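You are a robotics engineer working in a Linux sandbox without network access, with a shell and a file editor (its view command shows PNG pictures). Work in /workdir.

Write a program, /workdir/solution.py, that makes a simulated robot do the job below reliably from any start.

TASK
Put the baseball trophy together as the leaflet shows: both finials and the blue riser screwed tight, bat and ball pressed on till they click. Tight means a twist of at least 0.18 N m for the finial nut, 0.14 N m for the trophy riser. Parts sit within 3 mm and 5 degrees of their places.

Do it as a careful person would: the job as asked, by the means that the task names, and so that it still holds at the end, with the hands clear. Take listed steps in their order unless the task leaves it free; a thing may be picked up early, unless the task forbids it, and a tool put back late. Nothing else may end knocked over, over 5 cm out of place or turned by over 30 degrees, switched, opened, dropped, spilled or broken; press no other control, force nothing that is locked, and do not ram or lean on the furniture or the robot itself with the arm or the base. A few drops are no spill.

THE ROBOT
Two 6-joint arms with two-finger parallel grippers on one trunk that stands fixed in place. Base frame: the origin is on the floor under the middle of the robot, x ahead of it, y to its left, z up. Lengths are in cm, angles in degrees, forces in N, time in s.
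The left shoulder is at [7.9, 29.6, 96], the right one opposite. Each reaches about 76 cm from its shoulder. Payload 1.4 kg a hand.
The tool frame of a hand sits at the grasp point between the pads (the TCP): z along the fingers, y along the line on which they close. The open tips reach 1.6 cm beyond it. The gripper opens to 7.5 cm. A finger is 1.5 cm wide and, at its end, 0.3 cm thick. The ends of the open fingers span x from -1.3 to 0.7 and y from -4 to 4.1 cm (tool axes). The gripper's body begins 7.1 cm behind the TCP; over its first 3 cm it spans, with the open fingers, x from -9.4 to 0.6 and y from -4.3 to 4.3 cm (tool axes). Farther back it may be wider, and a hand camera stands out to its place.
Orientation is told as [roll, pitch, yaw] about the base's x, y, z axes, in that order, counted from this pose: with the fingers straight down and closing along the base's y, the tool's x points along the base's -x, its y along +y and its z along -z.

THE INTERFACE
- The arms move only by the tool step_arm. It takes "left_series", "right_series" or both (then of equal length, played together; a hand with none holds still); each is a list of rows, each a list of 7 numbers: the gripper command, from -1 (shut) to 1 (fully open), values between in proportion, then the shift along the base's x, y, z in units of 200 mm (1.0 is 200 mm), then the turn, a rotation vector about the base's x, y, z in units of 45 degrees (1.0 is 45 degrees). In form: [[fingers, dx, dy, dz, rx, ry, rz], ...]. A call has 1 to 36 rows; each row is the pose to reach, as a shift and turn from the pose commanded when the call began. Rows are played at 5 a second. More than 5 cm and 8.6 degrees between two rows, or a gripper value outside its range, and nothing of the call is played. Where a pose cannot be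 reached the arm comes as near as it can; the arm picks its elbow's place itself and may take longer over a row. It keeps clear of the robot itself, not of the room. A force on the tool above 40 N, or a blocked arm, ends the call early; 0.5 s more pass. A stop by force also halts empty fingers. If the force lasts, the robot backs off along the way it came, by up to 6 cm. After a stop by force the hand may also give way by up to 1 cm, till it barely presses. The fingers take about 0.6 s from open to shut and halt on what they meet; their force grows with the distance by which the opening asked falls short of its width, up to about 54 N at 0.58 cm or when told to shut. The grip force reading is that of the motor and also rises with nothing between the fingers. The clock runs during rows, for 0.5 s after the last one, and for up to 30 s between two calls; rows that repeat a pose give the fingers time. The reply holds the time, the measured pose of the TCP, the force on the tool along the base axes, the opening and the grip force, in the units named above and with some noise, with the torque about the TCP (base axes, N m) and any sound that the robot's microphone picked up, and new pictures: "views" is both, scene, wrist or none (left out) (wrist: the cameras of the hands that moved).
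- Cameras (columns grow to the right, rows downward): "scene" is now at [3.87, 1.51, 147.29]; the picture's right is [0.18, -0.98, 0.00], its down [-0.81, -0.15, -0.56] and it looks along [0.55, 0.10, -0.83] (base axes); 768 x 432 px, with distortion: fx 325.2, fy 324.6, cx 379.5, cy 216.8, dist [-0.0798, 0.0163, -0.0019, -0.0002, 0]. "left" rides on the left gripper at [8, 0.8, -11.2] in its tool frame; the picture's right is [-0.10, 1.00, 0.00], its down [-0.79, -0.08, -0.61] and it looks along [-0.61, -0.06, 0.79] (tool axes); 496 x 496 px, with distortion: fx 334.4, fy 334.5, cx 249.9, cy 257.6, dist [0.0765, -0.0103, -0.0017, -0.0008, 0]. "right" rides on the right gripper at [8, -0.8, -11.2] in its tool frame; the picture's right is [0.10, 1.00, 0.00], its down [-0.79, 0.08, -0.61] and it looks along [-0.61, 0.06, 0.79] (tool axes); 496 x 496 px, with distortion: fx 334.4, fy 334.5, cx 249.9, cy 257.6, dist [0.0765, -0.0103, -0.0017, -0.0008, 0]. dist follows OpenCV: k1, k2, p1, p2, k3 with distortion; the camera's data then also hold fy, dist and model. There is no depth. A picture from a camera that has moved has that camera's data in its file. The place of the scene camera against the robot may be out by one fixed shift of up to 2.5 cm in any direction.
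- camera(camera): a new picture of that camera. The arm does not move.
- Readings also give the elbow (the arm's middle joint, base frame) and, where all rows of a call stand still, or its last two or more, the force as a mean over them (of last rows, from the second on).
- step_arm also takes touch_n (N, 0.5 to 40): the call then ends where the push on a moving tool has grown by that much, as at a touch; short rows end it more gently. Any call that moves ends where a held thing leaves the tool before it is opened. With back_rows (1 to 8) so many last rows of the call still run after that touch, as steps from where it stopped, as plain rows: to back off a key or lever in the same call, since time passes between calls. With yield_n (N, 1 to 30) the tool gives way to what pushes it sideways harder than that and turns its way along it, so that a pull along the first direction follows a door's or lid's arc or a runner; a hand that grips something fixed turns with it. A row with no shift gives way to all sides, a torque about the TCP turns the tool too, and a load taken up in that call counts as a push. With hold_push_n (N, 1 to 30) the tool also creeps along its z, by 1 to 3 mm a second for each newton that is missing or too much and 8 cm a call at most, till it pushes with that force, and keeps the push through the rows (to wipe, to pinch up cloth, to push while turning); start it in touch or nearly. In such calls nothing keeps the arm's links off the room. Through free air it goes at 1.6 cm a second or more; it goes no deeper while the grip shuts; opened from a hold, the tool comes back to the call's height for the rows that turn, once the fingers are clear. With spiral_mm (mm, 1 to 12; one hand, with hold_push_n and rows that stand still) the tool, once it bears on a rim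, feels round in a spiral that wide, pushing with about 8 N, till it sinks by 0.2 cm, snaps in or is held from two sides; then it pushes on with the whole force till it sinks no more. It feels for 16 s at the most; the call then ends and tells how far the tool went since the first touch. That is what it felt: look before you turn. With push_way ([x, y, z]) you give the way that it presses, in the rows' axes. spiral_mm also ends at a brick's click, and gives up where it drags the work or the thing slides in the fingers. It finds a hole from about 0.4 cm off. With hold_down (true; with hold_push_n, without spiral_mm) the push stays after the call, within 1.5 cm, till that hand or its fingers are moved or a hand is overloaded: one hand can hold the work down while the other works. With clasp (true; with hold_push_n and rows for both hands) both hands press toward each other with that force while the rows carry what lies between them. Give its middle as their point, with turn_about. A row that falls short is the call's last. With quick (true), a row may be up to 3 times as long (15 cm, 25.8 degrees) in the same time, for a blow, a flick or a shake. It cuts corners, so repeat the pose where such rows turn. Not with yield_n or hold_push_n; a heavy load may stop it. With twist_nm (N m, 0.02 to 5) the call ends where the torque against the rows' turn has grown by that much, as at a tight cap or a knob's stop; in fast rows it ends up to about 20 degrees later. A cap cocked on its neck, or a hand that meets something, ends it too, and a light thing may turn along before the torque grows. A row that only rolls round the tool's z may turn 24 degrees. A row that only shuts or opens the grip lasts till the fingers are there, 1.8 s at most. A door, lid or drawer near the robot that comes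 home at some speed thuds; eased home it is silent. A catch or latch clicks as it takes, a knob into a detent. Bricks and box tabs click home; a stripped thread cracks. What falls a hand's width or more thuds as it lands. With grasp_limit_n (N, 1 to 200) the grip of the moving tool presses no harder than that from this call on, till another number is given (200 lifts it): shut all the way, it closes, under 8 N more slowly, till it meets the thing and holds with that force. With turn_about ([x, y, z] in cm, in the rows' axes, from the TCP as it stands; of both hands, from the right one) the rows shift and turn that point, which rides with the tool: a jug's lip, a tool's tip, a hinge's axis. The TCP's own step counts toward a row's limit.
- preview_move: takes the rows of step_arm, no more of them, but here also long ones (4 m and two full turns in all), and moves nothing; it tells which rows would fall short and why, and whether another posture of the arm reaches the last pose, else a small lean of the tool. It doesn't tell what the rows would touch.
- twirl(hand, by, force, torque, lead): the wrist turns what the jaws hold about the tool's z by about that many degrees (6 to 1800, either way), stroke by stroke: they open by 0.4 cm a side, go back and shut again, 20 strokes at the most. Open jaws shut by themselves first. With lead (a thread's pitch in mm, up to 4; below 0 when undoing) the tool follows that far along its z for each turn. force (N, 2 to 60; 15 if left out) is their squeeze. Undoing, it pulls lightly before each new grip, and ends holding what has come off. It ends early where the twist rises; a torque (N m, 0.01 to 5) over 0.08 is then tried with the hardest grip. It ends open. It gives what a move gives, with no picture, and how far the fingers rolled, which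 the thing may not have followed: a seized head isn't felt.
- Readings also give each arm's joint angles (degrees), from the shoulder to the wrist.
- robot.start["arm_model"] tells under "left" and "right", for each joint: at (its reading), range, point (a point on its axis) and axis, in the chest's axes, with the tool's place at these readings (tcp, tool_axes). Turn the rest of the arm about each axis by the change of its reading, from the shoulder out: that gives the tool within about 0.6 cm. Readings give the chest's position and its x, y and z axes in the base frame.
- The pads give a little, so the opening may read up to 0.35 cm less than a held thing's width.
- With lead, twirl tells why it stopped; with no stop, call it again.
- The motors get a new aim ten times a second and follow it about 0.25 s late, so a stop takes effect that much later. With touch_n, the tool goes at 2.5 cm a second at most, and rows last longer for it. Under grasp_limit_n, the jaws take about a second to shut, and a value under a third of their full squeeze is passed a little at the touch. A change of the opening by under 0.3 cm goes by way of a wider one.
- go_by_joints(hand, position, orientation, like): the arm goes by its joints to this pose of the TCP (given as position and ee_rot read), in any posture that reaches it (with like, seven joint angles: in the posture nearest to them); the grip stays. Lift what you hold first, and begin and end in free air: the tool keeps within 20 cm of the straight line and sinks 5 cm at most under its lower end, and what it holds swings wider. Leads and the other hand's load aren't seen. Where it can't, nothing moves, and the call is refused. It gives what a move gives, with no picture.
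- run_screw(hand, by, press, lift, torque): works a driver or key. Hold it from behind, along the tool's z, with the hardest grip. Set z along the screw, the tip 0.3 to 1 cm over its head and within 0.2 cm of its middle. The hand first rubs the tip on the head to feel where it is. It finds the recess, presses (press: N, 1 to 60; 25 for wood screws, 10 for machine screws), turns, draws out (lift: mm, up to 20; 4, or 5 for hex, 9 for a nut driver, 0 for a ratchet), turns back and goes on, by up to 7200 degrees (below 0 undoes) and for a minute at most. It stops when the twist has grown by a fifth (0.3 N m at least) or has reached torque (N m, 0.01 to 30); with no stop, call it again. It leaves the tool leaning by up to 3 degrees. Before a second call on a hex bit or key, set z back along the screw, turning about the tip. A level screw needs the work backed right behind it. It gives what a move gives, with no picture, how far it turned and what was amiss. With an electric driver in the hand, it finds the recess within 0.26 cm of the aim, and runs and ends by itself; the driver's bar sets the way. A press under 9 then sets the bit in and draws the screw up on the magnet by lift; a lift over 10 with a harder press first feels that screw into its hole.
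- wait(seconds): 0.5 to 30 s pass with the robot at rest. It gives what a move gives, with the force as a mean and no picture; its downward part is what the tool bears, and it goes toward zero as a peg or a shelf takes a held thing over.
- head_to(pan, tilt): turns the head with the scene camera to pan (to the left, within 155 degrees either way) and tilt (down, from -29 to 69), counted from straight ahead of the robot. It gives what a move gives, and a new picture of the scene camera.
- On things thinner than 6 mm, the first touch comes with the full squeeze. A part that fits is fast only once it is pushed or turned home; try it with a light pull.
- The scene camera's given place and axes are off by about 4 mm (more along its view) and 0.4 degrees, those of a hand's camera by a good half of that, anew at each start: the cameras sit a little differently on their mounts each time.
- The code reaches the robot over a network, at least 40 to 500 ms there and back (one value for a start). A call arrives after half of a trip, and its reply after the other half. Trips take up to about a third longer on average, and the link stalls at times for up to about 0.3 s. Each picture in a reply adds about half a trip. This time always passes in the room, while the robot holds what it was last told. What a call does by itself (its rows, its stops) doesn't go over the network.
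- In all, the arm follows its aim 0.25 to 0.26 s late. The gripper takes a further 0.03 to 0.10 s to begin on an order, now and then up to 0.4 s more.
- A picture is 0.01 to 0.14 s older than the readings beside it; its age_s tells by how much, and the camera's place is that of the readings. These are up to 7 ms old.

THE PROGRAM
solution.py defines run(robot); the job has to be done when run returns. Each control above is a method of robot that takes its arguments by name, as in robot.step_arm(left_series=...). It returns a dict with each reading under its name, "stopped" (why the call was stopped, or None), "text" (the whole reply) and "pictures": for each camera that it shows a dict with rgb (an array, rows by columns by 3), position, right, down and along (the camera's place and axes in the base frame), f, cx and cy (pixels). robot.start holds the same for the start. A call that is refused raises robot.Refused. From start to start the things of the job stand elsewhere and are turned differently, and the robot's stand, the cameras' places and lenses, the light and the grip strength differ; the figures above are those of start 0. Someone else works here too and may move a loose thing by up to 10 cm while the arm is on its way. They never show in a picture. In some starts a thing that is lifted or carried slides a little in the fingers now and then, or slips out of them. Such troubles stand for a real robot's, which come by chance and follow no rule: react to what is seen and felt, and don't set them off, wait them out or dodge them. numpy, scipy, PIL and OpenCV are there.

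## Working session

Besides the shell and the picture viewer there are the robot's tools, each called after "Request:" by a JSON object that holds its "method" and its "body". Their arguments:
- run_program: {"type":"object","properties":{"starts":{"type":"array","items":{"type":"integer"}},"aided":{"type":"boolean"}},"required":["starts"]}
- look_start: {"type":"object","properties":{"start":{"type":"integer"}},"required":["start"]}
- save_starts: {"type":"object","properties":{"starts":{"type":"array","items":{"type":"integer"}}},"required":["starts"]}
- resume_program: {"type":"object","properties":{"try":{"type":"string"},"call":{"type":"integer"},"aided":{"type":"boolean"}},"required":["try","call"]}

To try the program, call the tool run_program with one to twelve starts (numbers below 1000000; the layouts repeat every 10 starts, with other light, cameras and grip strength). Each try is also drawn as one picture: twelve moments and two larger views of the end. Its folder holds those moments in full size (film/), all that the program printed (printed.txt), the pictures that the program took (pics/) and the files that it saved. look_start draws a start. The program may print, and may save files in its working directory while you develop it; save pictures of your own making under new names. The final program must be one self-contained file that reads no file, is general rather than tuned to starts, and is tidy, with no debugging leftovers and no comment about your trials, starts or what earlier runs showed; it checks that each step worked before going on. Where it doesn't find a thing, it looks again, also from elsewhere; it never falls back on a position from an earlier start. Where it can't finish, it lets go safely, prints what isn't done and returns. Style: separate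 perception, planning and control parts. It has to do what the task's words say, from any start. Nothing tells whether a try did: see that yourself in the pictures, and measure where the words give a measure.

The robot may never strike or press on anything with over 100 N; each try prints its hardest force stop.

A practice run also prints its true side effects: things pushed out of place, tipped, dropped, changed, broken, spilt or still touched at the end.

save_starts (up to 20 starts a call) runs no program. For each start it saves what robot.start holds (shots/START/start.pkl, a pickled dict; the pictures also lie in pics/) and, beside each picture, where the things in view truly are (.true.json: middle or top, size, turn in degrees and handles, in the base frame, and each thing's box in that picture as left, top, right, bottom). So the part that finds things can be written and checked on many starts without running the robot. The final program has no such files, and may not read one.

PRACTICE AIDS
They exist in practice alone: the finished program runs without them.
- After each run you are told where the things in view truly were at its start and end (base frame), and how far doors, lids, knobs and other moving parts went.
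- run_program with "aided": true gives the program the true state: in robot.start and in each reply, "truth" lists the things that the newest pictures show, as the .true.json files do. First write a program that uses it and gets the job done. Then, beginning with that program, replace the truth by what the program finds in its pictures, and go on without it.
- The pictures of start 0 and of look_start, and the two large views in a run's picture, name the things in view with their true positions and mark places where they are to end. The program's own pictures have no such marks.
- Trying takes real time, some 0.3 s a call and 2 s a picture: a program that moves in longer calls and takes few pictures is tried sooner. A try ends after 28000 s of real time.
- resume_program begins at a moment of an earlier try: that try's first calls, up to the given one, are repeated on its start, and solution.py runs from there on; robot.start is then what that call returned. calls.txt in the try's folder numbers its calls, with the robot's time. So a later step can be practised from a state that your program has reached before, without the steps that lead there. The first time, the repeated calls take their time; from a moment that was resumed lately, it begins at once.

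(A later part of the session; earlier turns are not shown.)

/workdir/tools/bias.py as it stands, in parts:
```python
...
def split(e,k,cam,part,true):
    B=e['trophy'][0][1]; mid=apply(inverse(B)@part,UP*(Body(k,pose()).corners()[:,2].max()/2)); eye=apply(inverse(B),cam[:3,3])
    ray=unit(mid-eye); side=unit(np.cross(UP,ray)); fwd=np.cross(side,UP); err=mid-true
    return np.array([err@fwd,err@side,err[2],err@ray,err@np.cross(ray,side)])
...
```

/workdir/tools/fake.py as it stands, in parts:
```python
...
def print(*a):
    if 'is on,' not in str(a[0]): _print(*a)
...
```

```bash
cd /workdir && grep -n "FAILED\|TROUBLE" runs/024_start4[0-9]/trace.txt | grep -v "riser\|trophy is not" | cut -c6-170; cat tools/ov.py | head -30; cat tools/refit.py
```

```text
024_start40/trace.txt:127: 139  338.4    locate FAILED [0.13, 0.14, 0.22, 0.11]
024_start40/trace.txt:128: 139  338.4 TROUBLE the slab is not where it was seen
024_start40/trace.txt:131: 143  355.5    locate FAILED [0.12, 0.11, 0.1, 0.1]
024_start40/trace.txt:132: 143  355.5 TROUBLE the slab is not where it was seen
024_start40/trace.txt:147: 167  432.1 TROUBLE no slab can be found
024_start41/trace.txt:9:  13   45.0    locate FAILED [0.31, 0.31, 0.08, 0.01]
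024_start41/trace.txt:10:  13   45.0 TROUBLE the finial is not where it was seen
024_start41/trace.txt:137: 141  331.1    locate FAILED [0.23, 0.23, 0.22, 0.23]
024_start41/trace.txt:138: 141  331.1 TROUBLE the slab is not where it was seen
024_start41/trace.txt:141: 145  347.6    locate FAILED [0.29, 0.29, 0.29, 0.22]
024_start41/trace.txt:142: 145  347.6 TROUBLE the slab is not where it was seen
024_start41/trace.txt:153: 163  400.9 TROUBLE no slab can be found
024_start41/trace.txt:156: 167  421.4    locate FAILED [0.29, 0.23, 0.25, 0.23]
024_start41/trace.txt:157: 167  421.4 TROUBLE the slab is not where it was seen
024_start41/trace.txt:163: 181  455.5 TROUBLE the fingers shut to 0.0 cm instead of holding the slab
024_start41/trace.txt:166: 185  472.0    locate FAILED [0.29, 0.41, 0.22, 0.16]
024_start41/trace.txt:167: 185  472.0 TROUBLE the slab is not where it was seen
024_start41/trace.txt:179: 206  536.1    locate FAILED [0.06, 0.05, 0.08, 0.05]
024_start41/trace.txt:180: 206  536.1 TROUBLE the slab is not where it was seen
024_start42/trace.txt:22:  34   82.2 TROUBLE the base can't be brought within reach
024_start42/trace.txt:204: 244  554.0 TROUBLE the slab slipped out of the fingers
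024_start42/trace.txt:409: 543 1287.8 TROUBLE the ball can't be taken hold of
024_start42/trace.txt:411: 544 1291.0 TROUBLE the ball can't be taken hold of
024_start42/trace.txt:413: 545 1294.2 TROUBLE the ball can't be taken hold of
024_start42/trace.txt:415: 546 1297.2 TROUBLE the ball can't be taken hold of
024_start42/trace.txt:417: 547 1300.3 TROUBLE the ball can't be taken hold of
024_start42/trace.txt:419: 548 1303.4 TROUBLE the ball can't be taken hold of
024_start44/trace.txt:142: 170  422.0 TROUBLE the fingers shut to 0.0 cm instead of holding the slab
024_start44/trace.txt:360: 604 1329.1    sight FAILED [0.29, 0.34, 0.29, 0.34, 0.17, 0.19, 0.15, 0.35, 0.35, 0.21, 0.2, 0.16]
024_start44/trace.txt:362: 605 1333.4    sight FAILED [0.34, 0.34, 0.35, 0.34, 0.17, 0.17, 0.15, 0.35, 0.36, 0.21, 0.15, 0.15]
024_start44/trace.txt:363: 607 1340.4    sight FAILED [0.3, 0.31, 0.35, 0.36, 0.21, 0.13, 0.12, 0.37, 0.35, 0.23, 0.16, 0.12]
024_start44/trace.txt:364: 609 1348.1    sight FAILED [0.29, 0.31, 0.28, 0.28, 0.14, 0.17, 0.13, 0.29, 0.25, 0.26, 0.15, 0.14]
024_start44/trace.txt:375: 626 1435.9    locate FAILED [0.0, 0.01, 0.0, 0.01]
024_start44/trace.txt:386: 643 1521.5    locate FAILED [0.03, 0.03, 0.03, 0.02]
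024_start44/trace.txt:401: 669 1622.9 TROUBLE the fingers shut to 6.67 cm instead of holding the ball
024_start45/trace.txt:121: 125  307.2    locate FAILED [0.13, 0.12, 0.11, 0.26]
024_start45/trace.txt:122: 125  307.2 TROUBLE the slab is not where it was seen
024_start45/trace.txt:223: 271  676.1    locate FAILED [0.0, 0.0, 0.0, 0.0]
024_start45/trace.txt:224: 271  676.1 TROUBLE the finial is not where it was seen
024_start45/trace.txt:361: 582 1290.4    sight FAILED [0.14, 0.15, 0.14, 0.29, 0.13, 0.1, 0.13, 0.14, 0.3, 0.17, 0.16, 0.15]
024_start45/trace.txt:363: 583 1295.1    sight FAILED [0.14, 0.11, 0.16, 0.29, 0.14, 0.13, 0.13, 0.14, 0.3, 0.18, 0.15, 0.13]
024_start45/trace.txt:364: 585 1302.3    sight FAILED [0.12, 0.13, 0.15, 0.24, 0.19, 0.13, 0.11, 0.13, 0.25, 0.2, 0.15, 0.11]
024_start45/trace.txt:365: 587 1310.6    sight FAILED [0.12, 0.13, 0.15, 0.26, 0.18, 0.17, 0.14, 0.17, 0.26, 0.18, 0.22, 0.12]
024_start45/trace.txt:393: 636 1506.2    locate FAILED [0.0, 0.0, 0.0, 0.0]
024_start46/trace.txt:9:  13   44.6    locate FAILED [0.3, 0.24, 0.18, 0.16]
024_start46/trace.txt:10:  13   44.6 TROUBLE the slab is not where it was seen
024_start46/trace.txt:20:  27   83.7 TROUBLE the slab slipped out of the fingers
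024_start46/trace.txt:30:  44  125.5 TROUBLE the slab slipped out of the fingers
024_start46/trace.txt:117: 144  374.5 TROUBLE the column can't be taken hold of
024_start46/trace.txt:124: 153  400.9 TROUBLE the column can't be taken hold of
024_start46/trace.txt:128: 158  418.3    locate FAILED [0.37, 0.41, 0.2, 0.27]
024_start46/trace.txt:129: 158  418.3 TROUBLE the column is not where it was seen
024_start46/trace.txt:136: 167  446.6 TROUBLE the column can't be taken hold of
024_start46/trace.txt:143: 176  472.6 TROUBLE the column can't be taken hold of
024_start47/trace.txt:383: 521 1385.7    locate FAILED [0.28, 0.11, 0.09, 0.11]
024_start47/trace.txt:384: 521 1385.7 TROUBLE the ball is not where it was seen
024_start48/trace.txt:118: 122  269.4    locate FAILED [0.17, 0.33, 0.21, 0.21]
024_start48/trace.txt:119: 125  273.5 TROUBLE the slab is not where it was seen
024_start48/trace.txt:366: 601 1253.0    sight FAILED [0.1, 0.1, 0.11, 0.25, 0.12, 0.1, 0.13, 0.12, 0.25, 0.18, 0.09, 0.11]
024_start48/trace.txt:368: 602 1257.5    sight FAILED [0.09, 0.1, 0.12, 0.25, 0.13, 0.11, 0.13, 0.11, 0.25, 0.17, 0.11, 0.13]
024_start48/trace.txt:369: 604 1265.0    sight FAILED [0.09, 0.14, 0.1, 0.21, 0.13, 0.1, 0.11, 0.15, 0.21, 0.15, 0.13, 0.12]
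024_start48/trace.txt:370: 606 1272.7    sight FAILED [0.1, 0.1, 0.11, 0.22, 0.15, 0.09, 0.13, 0.11, 0.23, 0.17, 0.22, 0.15]
024_start48/trace.txt:375: 611 1302.5    locate FAILED [0.07, 0.07, 0.05, 0.03]
024_start48/trace.txt:381: 618 1333.6    locate FAILED [0.06, 0.08, 0.08, 0.08]
024_start48/trace.txt:387: 624 1372.5    locate FAILED [0.06, 0.08, 0.08, 0.07]
024_start48/trace.txt:391: 628 1397.5    locate FAILED [0.03, 0.03, 0.03, 0.03]
024_start49/trace.txt:28:  46  117.6 TROUBLE the base can't be brought within reach
024_start49/trace.txt:228: 283  692.7    locate FAILED [0.13, 0.36, 0.32, 0.08]
024_start49/trace.txt:229: 283  692.7 TROUBLE the finial is not where it was seen
024_start49/trace.txt:361: 598 1352.9    sight FAILED [0.06, 0.05, 0.06, 0.24, 0.07, 0.09, 0.13, 0.07, 0.22, 0.14, 0.18, 0.11]
024_start49/trace.txt:363: 599 1357.8    sight FAILED [0.06, 0.07, 0.07, 0.24, 0.07, 0.09, 0.06, 0.07, 0.22, 0.14, 0.08, 0.08]
024_start49/trace.txt:364: 601 1365.4    sight FAILED [0.06, 0.07, 0.06, 0.18, 0.09, 0.14, 0.08, 0.06, 0.19, 0.19, 0.14, 0.11]
024_start49/trace.txt:365: 603 1373.7    sight FAILED [0.12, 0.1, 0.12, 0.23, 0.14, 0.14, 0.14, 0.11, 0.22, 0.15, 0.14, 0.16]
024_start49/trace.txt:373: 612 1426.3    locate FAILED [0.0, 0.0, 0.0, 0.0]
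024_start49/trace.txt:381: 621 1477.5    locate FAILED [0.0, 0.0, 0.0, 0.0]
"""ov.py RUN cols scale start:pic ... -> overlays of the logged fits"""
exec(open('/workdir/tools/dev.py').read())
_C={}
def logof(run,start):
    d=glob.glob(f'/workdir/runs/{run}_start{start}')[0]
    if d not in _C: _C[d]=pickle.load(open(d+'/log.pkl','rb'))
    return d,_C[d]
def view_of(d,e):
    order=[c[0] for c in _C[d]['calls'] if c[1]=='head_to' or c[2].get('views','none')!='none']
    f=sorted(f for f in glob.glob(d+'/pics/*.png') if '/000_' not in f)[order.index(e['pic'])]
    assert e['side'] in f
    p=json.load(open(f[:-4]+'.json')); p['rgb']=cv2.imread(f)[...,::-1].copy()
    v=View(p)
    if e['mount'] is not None:
        v=View(p,v.pose@inverse(e['mount']),e['opening'])
    v.pose=e['pose'].copy(); v.source=(e['side'],None,None)
    return v
if __name__=='__main__' and 'ov.py' in sys.argv[0]:
    run,cols,sc=sys.argv[1],int(sys.argv[2]),float(sys.argv[3]); ims=[]
    for a in sys.argv[4:]:
        raw=a.endswith('r'); s,n=a.rstrip('r').split(':'); d,L=logof(run,s)
        E=[e for e in L['log'] if e['pic']==int(n)]; e=E[-1]
        if e['what']=='gap_under': e=E[-2]
        v=view_of(d,e)
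        B=[Body(k,p) for k,p in e['trophy']+e['part']+(e['loose'] if e['what']=='take_in' else [])]
        im=overlay(v,[] if raw else B,sc)
        if e['mount'] is not None: im=im[int(60*sc):]
        cv2.putText(im,a,(3,14),0,.5,(0,255,255),1); ims.append(im)
    mont(ims,cols,'/workdir/view/a.png')
"""refit.py RUNS kinds -> bias table of the present code on logged views"""
exec(open('/workdir/tools/bias.py').read().split("import os\nif")[0].replace("def cases","import os\ndef cases"))
_V={}; _SUP=[]; _fit=fit
def fit(*a,**k):
    s=_fit(*a,**k); _SUP.append(mean_support(s)); return s
def world_of(e):
    c=Calibration(74.); c.state=e['state'].copy(); w=World(c); B=e['trophy'][0][1]
    c.state[c.BASE]=*B[:2,3],heading(B[:,0]); c.state[c.TABLE]=B[2,3]
    w.base=Body('base',B); w.mounted=[(Body(k,p),inverse(B)@p) for k,p in e['trophy'][1:]]; w.loose=[Body(k,p) for k,p in e['loose']]
    c.learn=lambda *a:None
    return w
def table(runs,kinds,most=4,quiet=False,skip=()):
    R={}
    for run,s,d,e,k,true,tilt in cases(runs):
        if k not in kinds or (k,s) in skip: continue
        key=(k,s,len(e['trophy']))
        if len(R.get(key,[]))>=most: continue
        if (d,e['pic']) not in _V: _V[d,e['pic']]=view_of(d,e)
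        v=_V[d,e['pic']]; v.pose=e['pose'].copy(); w=world_of(e); part=Body(k,e['part'][0][1]); g0=inverse(v.tool())@part.pose
        LL=_C[d]['log']; i=[id(x) for x in LL].index(id(e)); c0=Calibration(74.); c0.state=LL[i-1]['state']; r=[c[3] for c in _C[d]['calls'] if c[0]==e['pic']][0]; sd=e['side']
        q=KINEMATICS[sd].joints(pose(r[sd+'_position'],Rotation.from_euler('xyz',r[sd+'_ee_rot'],degrees=True).as_matrix()@FINGERS_DOWN))
        v.pose=w.base.pose@inverse(c0.base())@KINEMATICS[sd].forward(q+c0.offsets(sd))@e['mount']; p0=v.pose.copy(); _SUP.clear()
        try:
            g=w.measure_grip(v,part,g0); _SUP.clear(); seen=w.sight(v,part,g)
        except Trouble as t: print(key,t); continue
        P=w.base.pose@seen@g
        ray=unit((P[:3,3]-v.pose[:3,3])*[1,1,0])
        R.setdefault(key,[]).append(np.r_[split(e,k,v.pose,P,true),tilt,angle_between(P[:3,2],UP),np.degrees(P[:3,2]@ray),abs(ray@w.base.pose[:3,0]),max(_SUP),len(_SUP),np.linalg.norm(difference(v.pose,p0)[3:5])])
    if not quiet:
        print('fwd side z ray perp truetilt meastilt tiltfwd along sup n dtilt')
        for key in sorted(R): a=np.array(R[key]); print(key,len(a),np.median(a,0),'sd',a.std(0)[:3])
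    for k in kinds:
        a=np.vstack([R[key] for key in R if key[0]==k]); print(k,'mean',a.mean(0),'sd',a.std(0)[:5])
    return R
if 'refit.py' in sys.argv[0]: table(sys.argv[1].split(','),sys.argv[2].split(','),int(sys.argv[3]) if len(sys.argv)>3 else 4)
```

```bash
cd /workdir && sed -n '/column is on/,$p' /dev/null; grep -v "sight\|  grip" runs/024_start41/trace.txt | sed -n '/TAKE.*slab/,$p' | cut -c1-230 | head -40
```

```text
 139  325.0 TAKE left slab [58.09 13.27] lean 24 ease 4.7 spread 3.4
 141  331.1    locate FAILED [0.23, 0.23, 0.22, 0.23]
 141  331.1 TROUBLE the slab is not where it was seen
 143  339.1   stock table 74.67 base [ 39.5  -28.42] 29 e[1.8  1.62] [0.81, 0.82, 0.97, 0.97] sla[59. 13.]e[1.4  1.35] bal[ 59. -34.]e[1.75 1.28] ris[40.  8.]e[1.23 1.3 ] fin[ 54. -14.]e[1.68 1.16] fin[ 54. -24.]e[1.81 1.23]
 143  339.1 TAKE left slab [58.6  12.55] lean 24 ease 4.6 spread 3.4
 145  347.6    locate FAILED [0.29, 0.29, 0.29, 0.22]
 145  347.6 TROUBLE the slab is not where it was seen
 147  355.7   stock table 74.67 base [ 39.5  -28.42] 29 e[1.8  1.62] [0.82, 0.82, 0.97, 0.97] bal[ 59. -34.]e[2.04 1.2 ] ris[40.  8.]e[1.23 1.3 ] fin[ 54. -14.]e[1.68 1.16] fin[ 54. -24.]e[1.51 1.27] MISSING
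 148  358.0   stock table 74.67 base [ 39.5  -28.42] 29 e[1.8  1.62] [0.85, 0.85, 0.98, 0.98] bal[ 59. -34.]e[2.11 1.03] ris[39.  8.]e[1.51 1.12] fin[ 53. -14.]e[2.04 0.97] fin[ 54. -23.]e[2.06 0.99] MISSING
 149  360.6   stock table 74.67 base [ 39.5  -28.42] 29 e[1.8  1.62] [0.83, 0.83, 0.98, 0.98] bal[ 59. -34.]e[1.89 1.56] ris[40.  7.]e[1.14 1.54] fin[ 54. -14.]e[1.42 1.76] fin[ 54. -24.]e[1.54 1.52] MISSING
 150  363.0   stock table 74.67 base [ 39.5  -28.42] 29 e[1.8  1.62] [0.83, 0.82, 0.97, 0.97] bal[ 59. -34.]e[1.97 0.93] ris[40.  7.]e[1.25 1.32] fin[ 54. -24.]e[1.81 1.17] fin[ 54. -14.]e[1.41 1.15] MISSING
 152  369.3   stock table 74.67 base [ 39.5  -28.42] 29 e[1.8  1.62] [] bal[ 59. -35.]e[2.12 2.33] ris[40.  7.]e[1.25 1.32] fin[ 54. -24.]e[1.81 1.17] fin[ 54. -14.]e[1.41 1.15] MISSING
 154  373.7   stock table 74.67 base [ 39.5  -28.42] 29 e[1.8  1.62] [0.41, 0.41, 0.41, 0.4, 0.29, 0.29] ris[40.  8.]e[0.34 0.8 ] fin[ 54. -15.]e[1.03 1.8 ] fin[ 63. -35.]e[-7.16 12.04] bal[ 59. -35.]e[2.12 2.33] MISSING
 156  379.8   stock table 74.67 base [ 39.5  -28.42] 29 e[1.8  1.62] [] fin[ 54. -25.]e[1.66 2.52] bal[ 59. -36.]e[2.2  3.23] ris[40.  8.]e[0.34 0.8 ] fin[ 54. -15.]e[1.03 1.8 ] MISSING
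 159  391.3   stock table 74.67 base [ 39.5  -28.42] 29 e[1.8  1.62] [] bal[ 59. -35.]e[1.9 2.2] fin[ 55. -15.]e[0.93 2.05] fin[ 54. -24.]e[1.52 1.89] ris[40.  8.]e[0.34 0.8 ] MISSING
 161  395.9   stock table 74.67 base [ 39.5  -28.42] 29 e[1.8  1.62] [] bal[ 59. -34.]e[2.52 1.74] fin[ 54. -15.]e[1.43 1.85] fin[ 54. -24.]e[1.95 1.8 ] ris[40.  8.]e[0.34 0.8 ] MISSING
 163  400.9   stock table 74.67 base [ 39.5  -28.42] 29 e[1.8  1.62] [0.14, 0.12, 0.1, 0.13, 0.35, 0.35, 0.05, 0.05, 0.06, 0.09, 0.05, 0.06, 0.42, 0.43, 0.39, 0.43, 0.17, 0.16, 0.33, 0.34, 0.05, 0.07, 0.02, 0.03] bal[ 59. -34.]e[2
 163  400.9 TROUBLE no slab can be found
 165  412.5   stock table 74.67 base [ 39.5  -28.42] 29 e[1.8  1.62] [0.83, 0.83, 0.98, 0.98] sla[59. 13.]e[1.41 1.35] bal[ 59. -34.]e[2.08 0.95] ris[40.  7.]e[1.03 1.32] fin[ 54. -24.]e[1.81 1.14] fin[ 54. -14.]e[1.71 1.16]
 165  412.5 TAKE left slab [58.59 12.55] lean 39 ease 4.2 spread 3.4
 167  421.4    locate FAILED [0.29, 0.23, 0.25, 0.23]
 167  421.4 TROUBLE the slab is not where it was seen
 169  429.3   stock table 74.67 base [ 39.5  -28.42] 29 e[1.8  1.62] [0.83, 0.82, 0.98, 0.97] sla[59. 13.]e[1.41 1.35] bal[ 59. -34.]e[2.06 0.96] ris[40.  7.]e[1.03 1.32] fin[ 54. -24.]e[1.81 1.14] fin[ 54. -14.]e[1.7  1.15]
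 169  429.3 TAKE left slab [58.59 12.55] lean 24 ease 3.8 spread 3.4
 171  437.7    locate slab [60.08 11.17 74.6 ] e[-0.08  2.73] [0.75]
 174  442.3    locate slab [59.16 10.04 74.61] e[0.84 3.86] [0.67]
 177  450.1    settled [ 0.05 -0.18  0.05  0.07 -0.47 -0.03]
 181  455.5 TROUBLE the fingers shut to 0.0 cm instead of holding the slab
 183  463.2   stock table 74.67 base [ 39.5  -28.42] 29 e[1.8  1.62] [0.83, 0.83, 0.4, 0.45, 0.48, 0.44, 0.5, 0.62, 0.98, 0.98] sla[59. 13.]e[1.4  1.36] bal[ 59. -34.]e[2.05 0.96] ris[40.  7.]e[1.02 1.31] fin[ 54. -24.]e[1.82 1.15
 183  463.2 TAKE left slab [58.6  12.54] lean 39 ease 3.8 spread 3.4
 185  472.0    locate FAILED [0.29, 0.41, 0.22, 0.16]
 185  472.0 TROUBLE the slab is not where it was seen
 187  479.9   stock table 74.67 base [ 39.5  -28.42] 29 e[1.8  1.62] [0.84, 0.83, 0.98, 0.98] bal[ 59. -34.]e[2.06 0.96] ris[40.  7.]e[1.02 1.31] fin[ 54. -24.]e[1.81 1.14] fin[ 54. -14.]e[1.7  1.17] MISSING
 188  482.4   stock table 74.67 base [ 39.5  -28.42] 29 e[1.8  1.62] [0.86, 0.85, 0.97, 0.97] bal[ 59. -34.]e[2.15 1.01] ris[39.  8.]e[1.54 1.08] fin[ 54. -23.]e[2.12 0.78] fin[ 54. -14.]e[1.96 1.01] MISSING
 189  485.0   stock table 74.67 base [ 39.5  -28.42] 29 e[1.8  1.62] [0.82, 0.82, 0.96, 0.96] bal[ 59. -34.]e[1.9  1.61] ris[40.  7.]e[1.12 1.52] fin[ 54. -24.]e[1.74 1.48] fin[ 54. -14.]e[1.41 1.77] MISSING
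 190  487.4   stock table 74.67 base [ 39.5  -28.42] 29 e[1.8  1.62] [0.84, 0.84, 0.97, 0.97] bal[ 59. -34.]e[2.   1.15] ris[40.  7.]e[1.23 1.3 ] fin[ 54. -14.]e[1.41 1.37] fin[ 54. -23.]e[1.79 0.96] MISSING
 192  493.6   stock table 74.67 base [ 39.5  -28.42] 29 e[1.8  1.62] [] bal[ 59. -35.]e[2.14 2.3 ] ris[40.  7.]e[1.23 1.3 ] fin[ 54. -14.]e[1.41 1.37] fin[ 54. -23.]e[1.79 0.96] MISSING
 194  498.1   stock table 74.67 base [ 39.5  -28.42] 29 e[1.8  1.62] [0.39, 0.4, 0.29, 0.37, 0.25, 0.3, 0.37, 0.37, 0.31, 0.36, 0.31, 0.37] ris[41.  8.]e[0.28 0.84] fin[ 55. -15.]e[0.97 1.83] fin[ 63. -35.]e[-7.19 12.07] bal[ 59. 
 196  504.1   stock table 74.67 base [ 39.5  -28.42] 29 e[1.8  1.62] [] fin[ 54. -25.]e[1.74 2.61] bal[ 59. -36.]e[2.19 3.34] ris[41.  8.]e[0.28 0.84] fin[ 55. -15.]e[0.97 1.83] MISSING
 198  513.8    !  left hand out of reach, approached as far as the arm can: row 24 (row 24: the arm can't take that pose from this posture; short by 1.2 cm and 1.0 degrees) F [-0.7, -0.5, 1.2] M [0.07, 0.01, -0.02]
```

```bash
cd /workdir && python3 tools/ov.py 024 4 0.9 41:141 41:145 41:167 41:171 41:174 41:185 40:139 40:143 45:125 46:13 48:122 41:13
```

```text
(no output)
```

View /workdir/view/a.png

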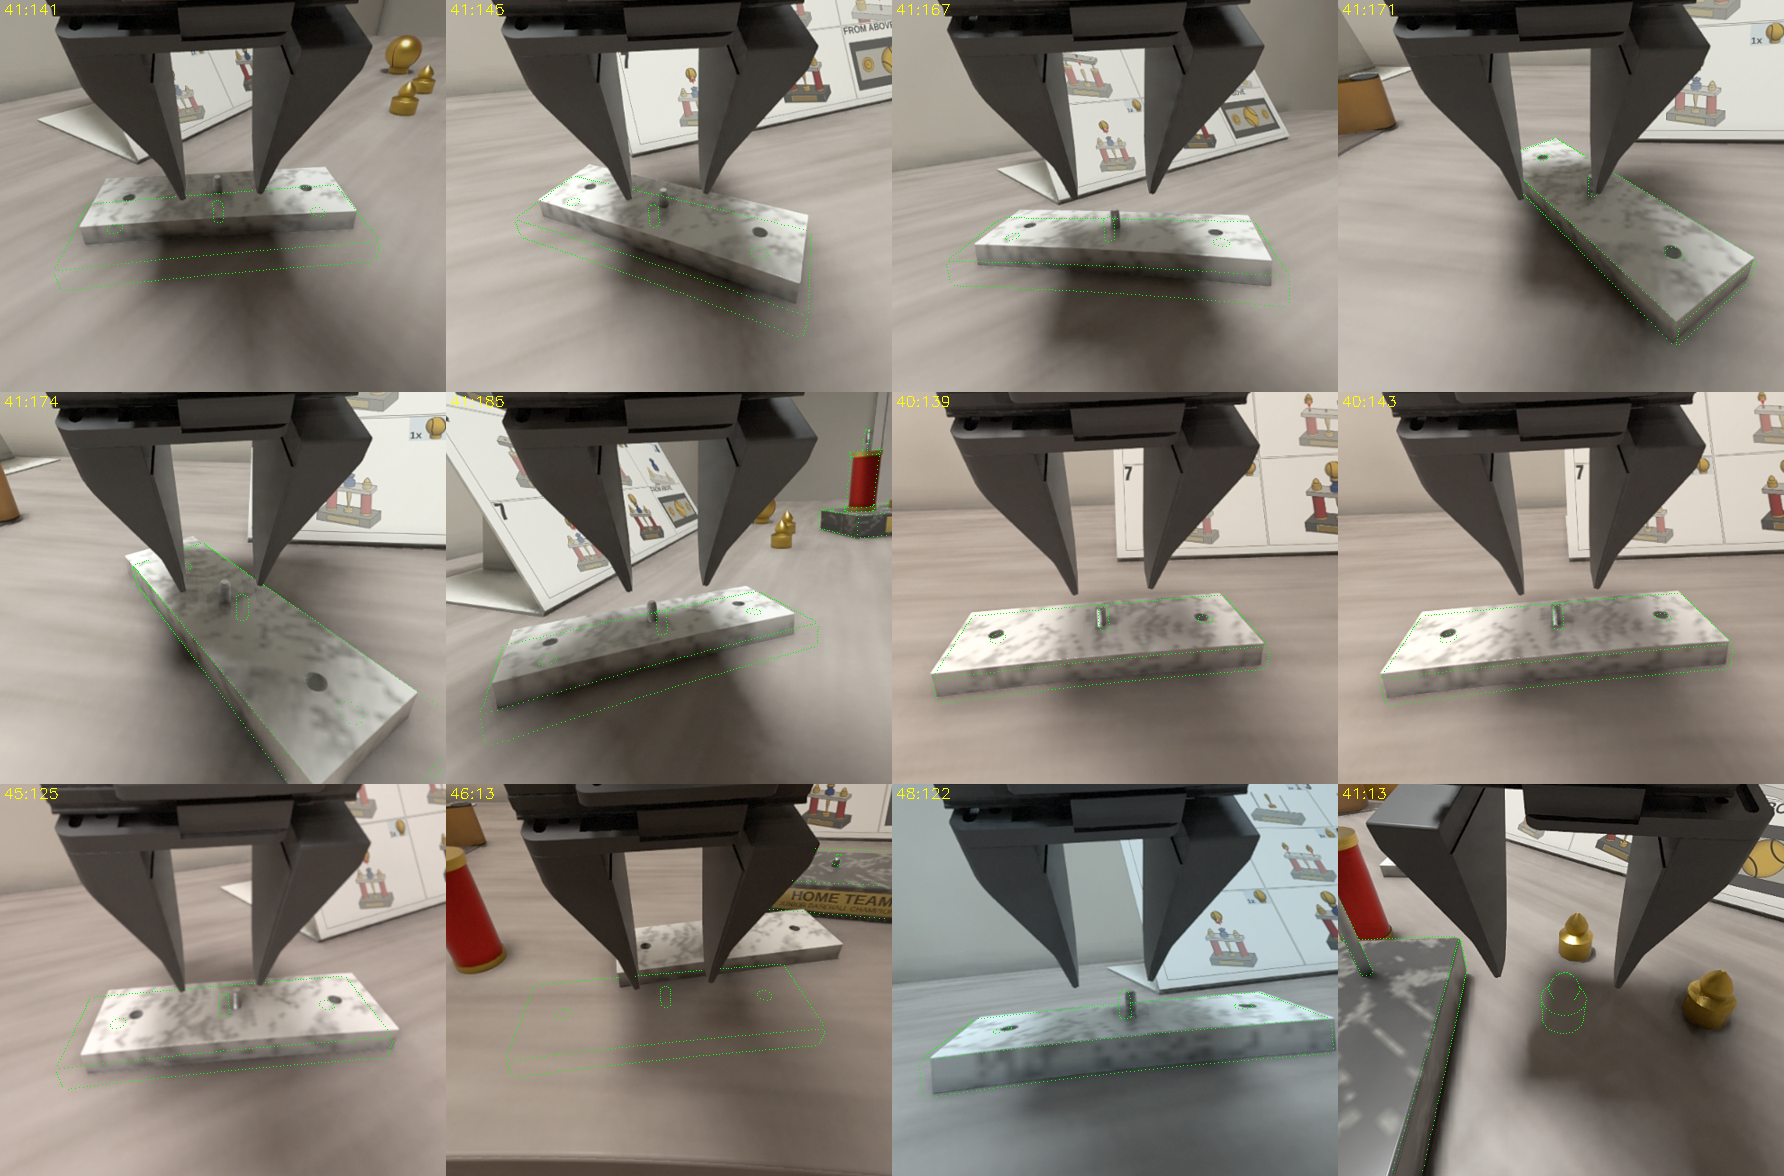

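```bash
cd /workdir && sed -n 10,45p runs/024_start46/trace.txt | grep -v "stock" | cut -c1-200; echo; awk '$1>=225 && $1<=262' runs/024_start42/trace.txt | grep -v "stock" | cut -c1-200; echo;  awk '$1>=150 && $1<=185' runs/024_start44/trace.txt | grep -v "stock" | cut -c1-200
```

```text
  13   44.6 TROUBLE the slab is not where it was seen
  15   52.2 TAKE left slab [45.46 26.56] lean 16 ease 5.2 spread 3.4
  17   60.9    locate slab [45.28 26.52 73.49] e[-0.88 -0.02] [0.95]
  19   64.7    locate slab [45.27 26.31 73.45] e[-0.87  0.19] [0.96]
  22   72.5    settled [0.05 0.07 0.43 0.03 0.05 0.17]
  23   74.5   taken width 0.47 grip [ 0.83 -0.    3.38] axis [-0.28  0.01 -0.96]
  24   76.2 PUT DOWN
  25   77.3    grip [ 1.34 -0.22  4.14] axis [-0.27  0.01 -0.96] moved [ 0.51 -0.22  0.76] 0.8 [0.33, 0.96]
  26   82.2    ! stopped in row 18 (left hand): the held thing left the tool; the commanded pose is now the measured one  F [6.7, 0.9, 0.0] M [-0.01, 0.0, -0.06]
  27   83.7 TROUBLE the slab slipped out of the fingers
  32   94.1 TAKE left slab [48.86 39.11] lean 16 ease 3.8 spread 3.4
  34  103.6    locate slab [48.58 39.18 73.46] e[-0.78 -0.18] [0.92]
  36  107.5    locate slab [48.64 39.04 73.44] e[-0.84 -0.04] [0.32, 0.9]
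  39  115.6    settled [-0.07  0.16  0.43  0.39  0.04  0.08]
  40  117.7   taken width 0.47 grip [ 0.79 -0.    3.45] axis [-0.29  0.01 -0.96]
  41  119.3 PUT DOWN
  42  120.5    grip [ 0.83 -0.22  3.49] axis [-0.29  0.   -0.96] moved [ 0.04 -0.22  0.03] 0.3 [0.97]
  43  124.0    ! stopped in row 12 (left hand): the held thing left the tool; the commanded pose is now the measured one heard: thud F [7.4, 1.4, -0.8] M [-0.04, 0.0, -0.1]
  44  125.5 TROUBLE the slab slipped out of the fingers
  49  136.6 TAKE left slab [48.02 38.97] lean 16 ease 3.6 spread 3.4
  51  146.0    locate slab [47.77 38.9  73.44] e[-0.87  0.  ] [0.95]
  53  149.9    locate slab [47.77 38.81 73.43] e[-0.87  0.09] [0.34, 0.33, 0.91]
  56  157.7    settled [ 0.07  0.13  0.42  0.1  -0.08 -0.35]
  57  159.6   taken width 0.46 grip [ 0.82 -0.    3.41] axis [-0.28  0.01 -0.96]
  58  161.4 PUT DOWN
  59  162.5    grip [ 0.8  -0.23  3.5 ] axis [-0.28  0.   -0.96] moved [-0.02 -0.23  0.09] 0.2 [0.94]
  61  169.5    grip [ 0.78 -0.21  3.49] axis [-0.28  0.   -0.96] moved [-0.02  0.02 -0.01] 0.1 [0.9]
  66  178.4   put [58.   40.   73.51]
  68  186.0 SLIDE base by [-11.67  12.24   0.  ]
  68  186.0 TAKE left base [53.67 14.76] lean 16 ease 4.5 spread 2.6
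  70  195.4    sight [0.85] base e[-0.82  0.23] table 73.52 off [-0.17 -0.   -0.14 -1.25 -0.68 -2.02]
  72  199.4    sight [0.84] base e[-0.83  0.23] table 73.53 off [-0.27  0.   -0.17 -1.25 -0.65 -2.1 ]

 225  512.2    grip [ 1.06 -0.02  2.86] axis [-0.52 -0.01 -0.85] moved [-0.04 -0.02  0.04] 0.8 [0.89]
 227  516.7    grip [1.07 0.02 2.85] axis [-0.52 -0.01 -0.85] moved [ 0.01  0.04 -0.01] 0.1 [0.94]
 232  524.1   put [46.   -8.   74.06]
 234  532.3 TAKE right slab [47.02 -7.36] lean 16 ease 4.4 spread 3.4
 236  541.2    locate slab [46.78 -7.06 74.12] e[-0.68  0.16] [0.85]
 238  544.3    locate slab [46.64 -6.8  74.11] e[-0.54 -0.1 ] [0.86]
 239  546.7    settled [ 0.04 -0.01  0.22  0.44 -0.38 -0.08]
 240  548.3   taken width 0.44 grip [ 0.54 -0.    3.26] axis [-0.28  0.01 -0.96]
 241  549.7 MOUNT slab
 242  550.4    grip [ 0.52 -0.01  3.27] axis [-0.27 -0.   -0.96] moved [-0.02 -0.01  0.01] 0.7 [0.97]
 243  552.8    ! stopped in row 9 (right hand): the held thing left the tool; the commanded pose is now the measured one  F [2.4, 1.7, 1.4] M [-0.06, 0.06, 0.01]
 244  554.0 TROUBLE the slab slipped out of the fingers
 249  564.3 TAKE right slab [46.87 -7.2 ] lean 16 ease 4.3 spread 3.4
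 251  573.7    locate slab [46.67 -6.87 74.16] e[-0.67  0.17] [0.86]
 253  576.8    locate slab [46.52 -6.62 74.13] e[-0.52 -0.08] [0.85]
 254  579.2    settled [-0.06 -0.08 -0.15 -0.19 -0.05  0.03]
 255  580.8   taken width 0.51 grip [ 0.45 -0.    2.94] axis [-0.28  0.   -0.96]
 256  582.1 MOUNT slab
 257  582.9    grip [ 0.47 -0.04  2.97] axis [-0.27 -0.   -0.96] moved [ 0.02 -0.04  0.03] 0.7 [0.96]
 259  589.4    grip [0.47 0.1  2.99] axis [-0.27 -0.01 -0.96] moved [0.   0.14 0.01] 0.4 [0.84]
 259  589.4    sight [0.68, 0.68, 0.68, 0.68, 0.11, 0.1, 0.15, 0.68, 0.68, 0.14, 0.1, 0.15] base e[-0.5   0.25] table 74.06 off [-0.43  0.29 -0.46 -0.93 -0.26 -0.63] [2.8s]
 259  589.4   miss [-0.33  0.42  5.59] 3.5 true [-0.27  0.36  5.6 ] tilt 3
 261  595.3    grip [0.48 0.11 2.95] axis [-0.28 -0.01 -0.96] moved [ 0.01  0.01 -0.04] 0.1 [0.83]
 261  595.3    sight [0.67, 0.68, 0.68, 0.67, 0.15, 0.12, 0.15, 0.67, 0.67, 0.25, 0.14, 0.14] base e[-0.48  0.21] table 74.06 off [-0.44  0.28 -0.49 -0.96 -0.23 -0.62]
 261  595.3   miss [-0.16 -0.04  4.44] 0.4 true [-0.18 -0.14  4.4 ] tilt 1

 150  373.1    locate slab [74.05  3.69 73.77] e[ 0.55 -1.89] [0.99]
 152  376.5    locate slab [73.9   3.18 73.76] e[ 0.7  -1.38] [0.54, 0.86]
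 153  378.9    settled [-0.11 -0.03  0.05  0.07  0.09  0.07]
 154  381.0   taken width 5.33 grip [-4.    0.73  7.08] axis [-0.75  0.01 -0.66]
 158  389.5   slid to [61.24  8.33 73.76]
 160  397.5 TAKE right slab [62.01  7.55] lean 49 ease 3.1 spread 3.4
 163  410.0    locate slab [61.74  7.6  74.59] e[ 0.56 -1.  ] [0.61, 0.81]
 165  413.5    locate slab [59.73  8.1  74.6 ] e[ 2.57 -1.5 ] [0.66]
 166  416.3    settled [ 0.08  0.07  0.16  0.18 -0.38 -0.05]
 170  422.0 TROUBLE the fingers shut to 0.0 cm instead of holding the slab
 173  433.6 TAKE left slab [62.01  7.55] lean 39 ease 3.5 spread 3.4
 175  444.6    locate slab [61.47  7.66 73.79] e[ 0.83 -1.06] [0.8]
 177  447.9    locate slab [61.42  7.6  73.76] e[ 0.88 -1.  ] [0.78]
 178  450.8    settled [ 0.08  0.09  0.11 -0.17 -0.09  0.01]
 179  452.6   taken width 0.47 grip [ 1.39 -0.    2.81] axis [-0.63  0.   -0.77]
 180  454.3 PUT DOWN
 181  455.1    grip [ 1.34 -0.06  2.88] axis [-0.62 -0.   -0.78] moved [-0.05 -0.06  0.07] 0.8 [0.85]
 183  458.7    grip [ 1.37 -0.12  2.91] axis [-0.62 -0.   -0.78] moved [ 0.03 -0.06  0.02] 0.2 [0.76]
```

```bash
cd /workdir && for s in 40 41 42 43 44 45 46 47 48 49; do echo == $s; grep -A9 "TAKE.*slab" runs/024_start$s/trace.txt | grep "TAKE\|taken\|  grip" | cut -c1-170 | head -9; done
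```

```text
== 40
 137  330.2 TAKE left slab [67.43 34.43] lean 32 ease 4.0 spread 3.4
 141  347.1 TAKE left slab [67.43 34.43] lean 32 ease 3.0 spread 3.4
 169  440.5 TAKE left slab [67.96 35.72] lean 32 ease 1.7 spread 3.4
 175  459.1   taken width 0.47 grip [1.3  0.   3.01] axis [-0.54  0.   -0.84]
 177  461.9    grip [1.26 0.04 3.02] axis [-0.53 -0.   -0.85] moved [-0.04  0.04  0.01] 0.6 [0.92]
 179  468.9    grip [1.28 0.02 3.03] axis [-0.53 -0.   -0.85] moved [ 0.02 -0.02  0.01] 0.0 [0.9]
== 41
 139  325.0 TAKE left slab [58.09 13.27] lean 24 ease 4.7 spread 3.4
 143  339.1 TAKE left slab [58.6  12.55] lean 24 ease 4.6 spread 3.4
 165  412.5 TAKE left slab [58.59 12.55] lean 39 ease 4.2 spread 3.4
 169  429.3 TAKE left slab [58.59 12.55] lean 24 ease 3.8 spread 3.4
 183  463.2 TAKE left slab [58.6  12.54] lean 39 ease 3.8 spread 3.4
 204  528.5 TAKE right slab [ 57.26 -44.54] lean 24 ease 4.4 spread 3.4
== 42
 217  494.0 TAKE left slab [62.93 24.56] lean 32 ease 4.1 spread 3.4
 223  509.8   taken width 0.48 grip [ 1.1  -0.    2.82] axis [-0.53  0.   -0.85]
 225  512.2    grip [ 1.06 -0.02  2.86] axis [-0.52 -0.01 -0.85] moved [-0.04 -0.02  0.04] 0.8 [0.89]
 227  516.7    grip [1.07 0.02 2.85] axis [-0.52 -0.01 -0.85] moved [ 0.01  0.04 -0.01] 0.1 [0.94]
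 234  532.3 TAKE right slab [47.02 -7.36] lean 16 ease 4.4 spread 3.4
 240  548.3   taken width 0.44 grip [ 0.54 -0.    3.26] axis [-0.28  0.01 -0.96]
 242  550.4    grip [ 0.52 -0.01  3.27] axis [-0.27 -0.   -0.96] moved [-0.02 -0.01  0.01] 0.7 [0.97]
 249  564.3 TAKE right slab [46.87 -7.2 ] lean 16 ease 4.3 spread 3.4
 255  580.8   taken width 0.51 grip [ 0.45 -0.    2.94] axis [-0.28  0.   -0.96]
== 43
 175  456.8 TAKE left slab [65.78 25.74] lean 32 ease 4.2 spread 3.4
 181  474.3   taken width 0.46 grip [ 1.08 -0.    2.81] axis [-0.53  0.   -0.85]
 183  477.4    grip [1.01 0.   2.89] axis [-0.51 -0.01 -0.86] moved [-0.07  0.    0.08] 1.4 [0.88]
 185  483.4    grip [ 1.03 -0.01  2.89] axis [-0.52 -0.01 -0.86] moved [ 0.02 -0.01 -0.  ] 0.3 [0.88]
 192  501.2 TAKE right slab [42.21  6.3 ] lean 16 ease 4.5 spread 3.4
 199  523.4   taken width 0.46 grip [0.52 0.   3.2 ] axis [-0.28 -0.01 -0.96]
 201  526.4    grip [0.35 0.3  3.22] axis [-0.26 -0.01 -0.96] moved [-0.16  0.3   0.01] 0.9 [0.85]
 204  538.5    grip [0.45 0.03 3.19] axis [-0.26  0.   -0.97] moved [ 0.1  -0.27 -0.02] 0.4 [0.93]
== 44
 147  360.4 TAKE left slab [74.32  2.81] lean 49 ease 3.7 spread 7.5
 154  381.0   taken width 5.33 grip [-4.    0.73  7.08] axis [-0.75  0.01 -0.66]
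 160  397.5 TAKE right slab [62.01  7.55] lean 49 ease 3.1 spread 3.4
 173  433.6 TAKE left slab [62.01  7.55] lean 39 ease 3.5 spread 3.4
 179  452.6   taken width 0.47 grip [ 1.39 -0.    2.81] axis [-0.63  0.   -0.77]
 181  455.1    grip [ 1.34 -0.06  2.88] axis [-0.62 -0.   -0.78] moved [-0.05 -0.06  0.07] 0.8 [0.85]
 183  458.7    grip [ 1.37 -0.12  2.91] axis [-0.62 -0.   -0.78] moved [ 0.03 -0.06  0.02] 0.2 [0.76]
 191  476.6 TAKE right slab [54.35 -7.1 ] lean 24 ease 4.2 spread 3.4
 199  499.0   taken width 0.49 grip [ 1.08 -0.    3.03] axis [-0.41 -0.   -0.91]
== 45
 123  301.5 TAKE left slab [60.84 19.14] lean 24 ease 4.9 spread 3.4
 127  315.1 TAKE left slab [61.03 18.89] lean 24 ease 4.4 spread 3.4
 133  331.5   taken width 0.48 grip [ 0.92 -0.    3.21] axis [-0.41  0.   -0.91]
 135  334.1    grip [ 0.92 -0.04  3.24] axis [-0.41 -0.01 -0.91] moved [-0.   -0.04  0.03] 0.6 [0.95]
 137  339.2    grip [ 0.92 -0.01  3.24] axis [-0.41 -0.01 -0.91] moved [ 0.    0.03 -0.  ] 0.5 [0.85]
 143  354.2 TAKE right slab [39.71  8.94] lean 16 ease 4.5 spread 3.4
 150  373.4   taken width 0.48 grip [ 0.43 -0.    3.18] axis [-0.27  0.   -0.96]
 152  376.0    grip [ 0.37 -0.17  3.21] axis [-0.26  0.   -0.97] moved [-0.06 -0.17  0.04] 0.7 [0.85]
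 155  388.2    grip [0.41 0.1  3.19] axis [-0.25 -0.   -0.97] moved [ 0.03  0.27 -0.02] 0.4 [0.91]
== 46
  11   35.5 TAKE left slab [38.55 30.76] lean 16 ease 5.3 spread 3.4
  15   52.2 TAKE left slab [45.46 26.56] lean 16 ease 5.2 spread 3.4
  23   74.5   taken width 0.47 grip [ 0.83 -0.    3.38] axis [-0.28  0.01 -0.96]
  25   77.3    grip [ 1.34 -0.22  4.14] axis [-0.27  0.01 -0.96] moved [ 0.51 -0.22  0.76] 0.8 [0.33, 0.96]
  32   94.1 TAKE left slab [48.86 39.11] lean 16 ease 3.8 spread 3.4
  40  117.7   taken width 0.47 grip [ 0.79 -0.    3.45] axis [-0.29  0.01 -0.96]
  42  120.5    grip [ 0.83 -0.22  3.49] axis [-0.29  0.   -0.96] moved [ 0.04 -0.22  0.03] 0.3 [0.97]
  49  136.6 TAKE left slab [48.02 38.97] lean 16 ease 3.6 spread 3.4
  57  159.6   taken width 0.46 grip [ 0.82 -0.    3.41] axis [-0.28  0.01 -0.96]
== 47
 156  418.0 TAKE left slab [59.22 25.95] lean 16 ease 4.3 spread 3.4
 165  443.0   taken width 0.48 grip [0.62 0.   3.39] axis [-0.28  0.01 -0.96]
 167  446.1    grip [ 0.65 -0.1   3.43] axis [-0.28  0.   -0.96] moved [ 0.03 -0.1   0.04] 0.3 [0.98]
 169  453.2    grip [ 0.63 -0.16  3.45] axis [-0.28 -0.   -0.96] moved [-0.03 -0.05  0.01] 0.2 [0.9]
== 48
 118  258.2 TAKE left slab [71.29 38.28] lean 49 ease 3.9 spread 3.4
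 127  280.3 TAKE left slab [71.28 38.28] lean 49 ease 3.6 spread 3.4
 134  299.2   taken width 0.45 grip [ 1.69 -0.    2.63] axis [-0.75  0.   -0.66]
 136  301.6    grip [1.64 0.02 2.87] axis [-0.75 -0.01 -0.67] moved [-0.05  0.02  0.25] 0.9 [0.89]
 138  306.8    grip [1.89 0.04 3.07] axis [-0.74 -0.   -0.67] moved [0.25 0.01 0.19] 0.2 [0.89]
 145  320.6 TAKE left slab [50.29 42.34] lean 16 ease 5.0 spread 3.4
 152  337.2   taken width 0.46 grip [ 0.71 -0.    3.22] axis [-0.28  0.01 -0.96]
 154  339.4    grip [0.7  0.01 3.25] axis [-0.28 -0.   -0.96] moved [-0.02  0.01  0.03] 0.5 [0.93]
 156  344.8    grip [0.71 0.03 3.25] axis [-0.28 -0.   -0.96] moved [0.02 0.02 0.01] 0.1 [0.89]
== 49
  11   36.8 TAKE left slab [55.11 24.93] lean 32 ease 4.1 spread 3.4
  19   58.5   taken width 0.45 grip [1.31 0.   3.  ] axis [-0.54  0.   -0.84]
  21   61.0    grip [ 1.3  -0.05  3.1 ] axis [-0.53 -0.   -0.85] moved [-0.   -0.05  0.09] 0.3 [0.9]
  23   65.9    grip [ 1.57 -0.08  3.5 ] axis [-0.52 -0.   -0.85] moved [ 0.27 -0.02  0.4 ] 0.5 [0.87]
 155  380.2 TAKE left slab [64.36 35.81] lean 32 ease 4.1 spread 3.4
 161  396.8   taken width 0.49 grip [ 1.3  -0.    3.05] axis [-0.54  0.   -0.84]
 163  399.4    grip [ 1.31 -0.09  3.03] axis [-0.53  0.   -0.85] moved [ 0.01 -0.09 -0.01] 0.5 [0.85]
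 167  408.9    grip [ 1.28 -0.12  3.07] axis [-0.53  0.   -0.85] moved [-0.03 -0.03  0.04] 0.2 [0.91]
```

```bash
cd /workdir && cp -r src old/src_024 && sed -n '/^class Block/,/^def peg/p' src/a_geometry.py | head -75; grep -h "settled" runs/024_start4*/trace.txt | sed 's/.*settled \[//; s/\]//' | python3 -c "
import sys,numpy as np
a=np.array([list(map(float,l.split())) for l in sys.stdin]); print(len(a),a.mean(0).round(2),a.std(0).round(2),np.percentile(a[:,2],[0,5,25,50,75,95,100]))"
```

```text
class Block:
    """A box that begins foot above its frame's origin, with round holes in its top."""

    def __init__(self, size, material, foot=0.0, holes=(), rounding=0.0):
        self.half = np.array(size, float) / 2
        self.middle = UP * (foot + self.half[2])
        self.material, self.holes, self.rounding = material, holes, rounding

    def edges(self, eye, spacing):
        sets, axes, local, core = [], np.eye(3), eye - self.middle, self.half - self.rounding
        for along, a, b in ((0, 1, 2), (1, 0, 2), (2, 0, 1)):
            count = max(2, int(2 * self.half[along] / spacing))
            run = ((np.arange(count)[:, None] + 0.5) / count * 2 - 1) * (core[along] - 0.1) * axes[along]
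            for sa, sb in itertools.product((1, -1), repeat=2):
                facing = int(sa * local[a] > self.half[a]) + int(sb * local[b] > self.half[b])
                if facing:
                    corner = sa * core[a] * axes[a] + sb * core[b] * axes[b]
                    out = unit(sa * axes[a] + sb * axes[b])
                    if facing == 1:
                        side = unit(np.cross(axes[along], local - corner))
                        out = side * np.sign(side @ out)
                    sets.append(edge_set(self.middle + corner + run + self.rounding * out, axes[along], out,
                                         self.material, facing == 1, 0.35 if facing == 2 or (b, sb) == (2, -1) else 1))
        angles = np.arange(12) * np.pi / 6
        out = np.c_[np.cos(angles), np.sin(angles), np.zeros(12)]
        for x, radius in self.holes if local[2] > self.half[2] else ():
            sets.append(edge_set(self.middle + [x, 0, self.half[2]] + radius * out, np.cross(UP, out), out, HOLE, False, 1.0))
        return sets

    def hides(self, eye, points):
        ray = points - eye
        ray = np.where(abs(ray) < 1e-9, 1e-9, ray)
        core = self.half - 0.03 - 0.3 * self.rounding
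        ends = np.sort([(self.middle + s * core - eye) / ray for s in (1, -1)], axis=0)
        return np.maximum(ends[0].max(1), 0) < np.minimum(ends[1].min(1), 1)

    def pieces(self):
        return [(self.middle + self.half * np.array(list(itertools.product((1, -1), repeat=3))), self.material)]

    def clearance(self, points):
        return np.linalg.norm(np.maximum(abs(points - self.middle) - self.half, 0), axis=1)


def turned(material, *profile, **options):
    """A Lathe of one material, shut at both ends."""
    points = [(0, profile[0][1]), *profile, (0, profile[-1][1])]
    return Lathe([(r, z, material) for r, z in points], **options)


def peg(foot, height):
118 [ 0.01  0.    0.05  0.01 -0.01 -0.03] [0.2  0.09 0.19 0.26 0.42 0.23] [-0.36   -0.1715 -0.0675  0.015   0.11    0.3515  1.18  ]
```

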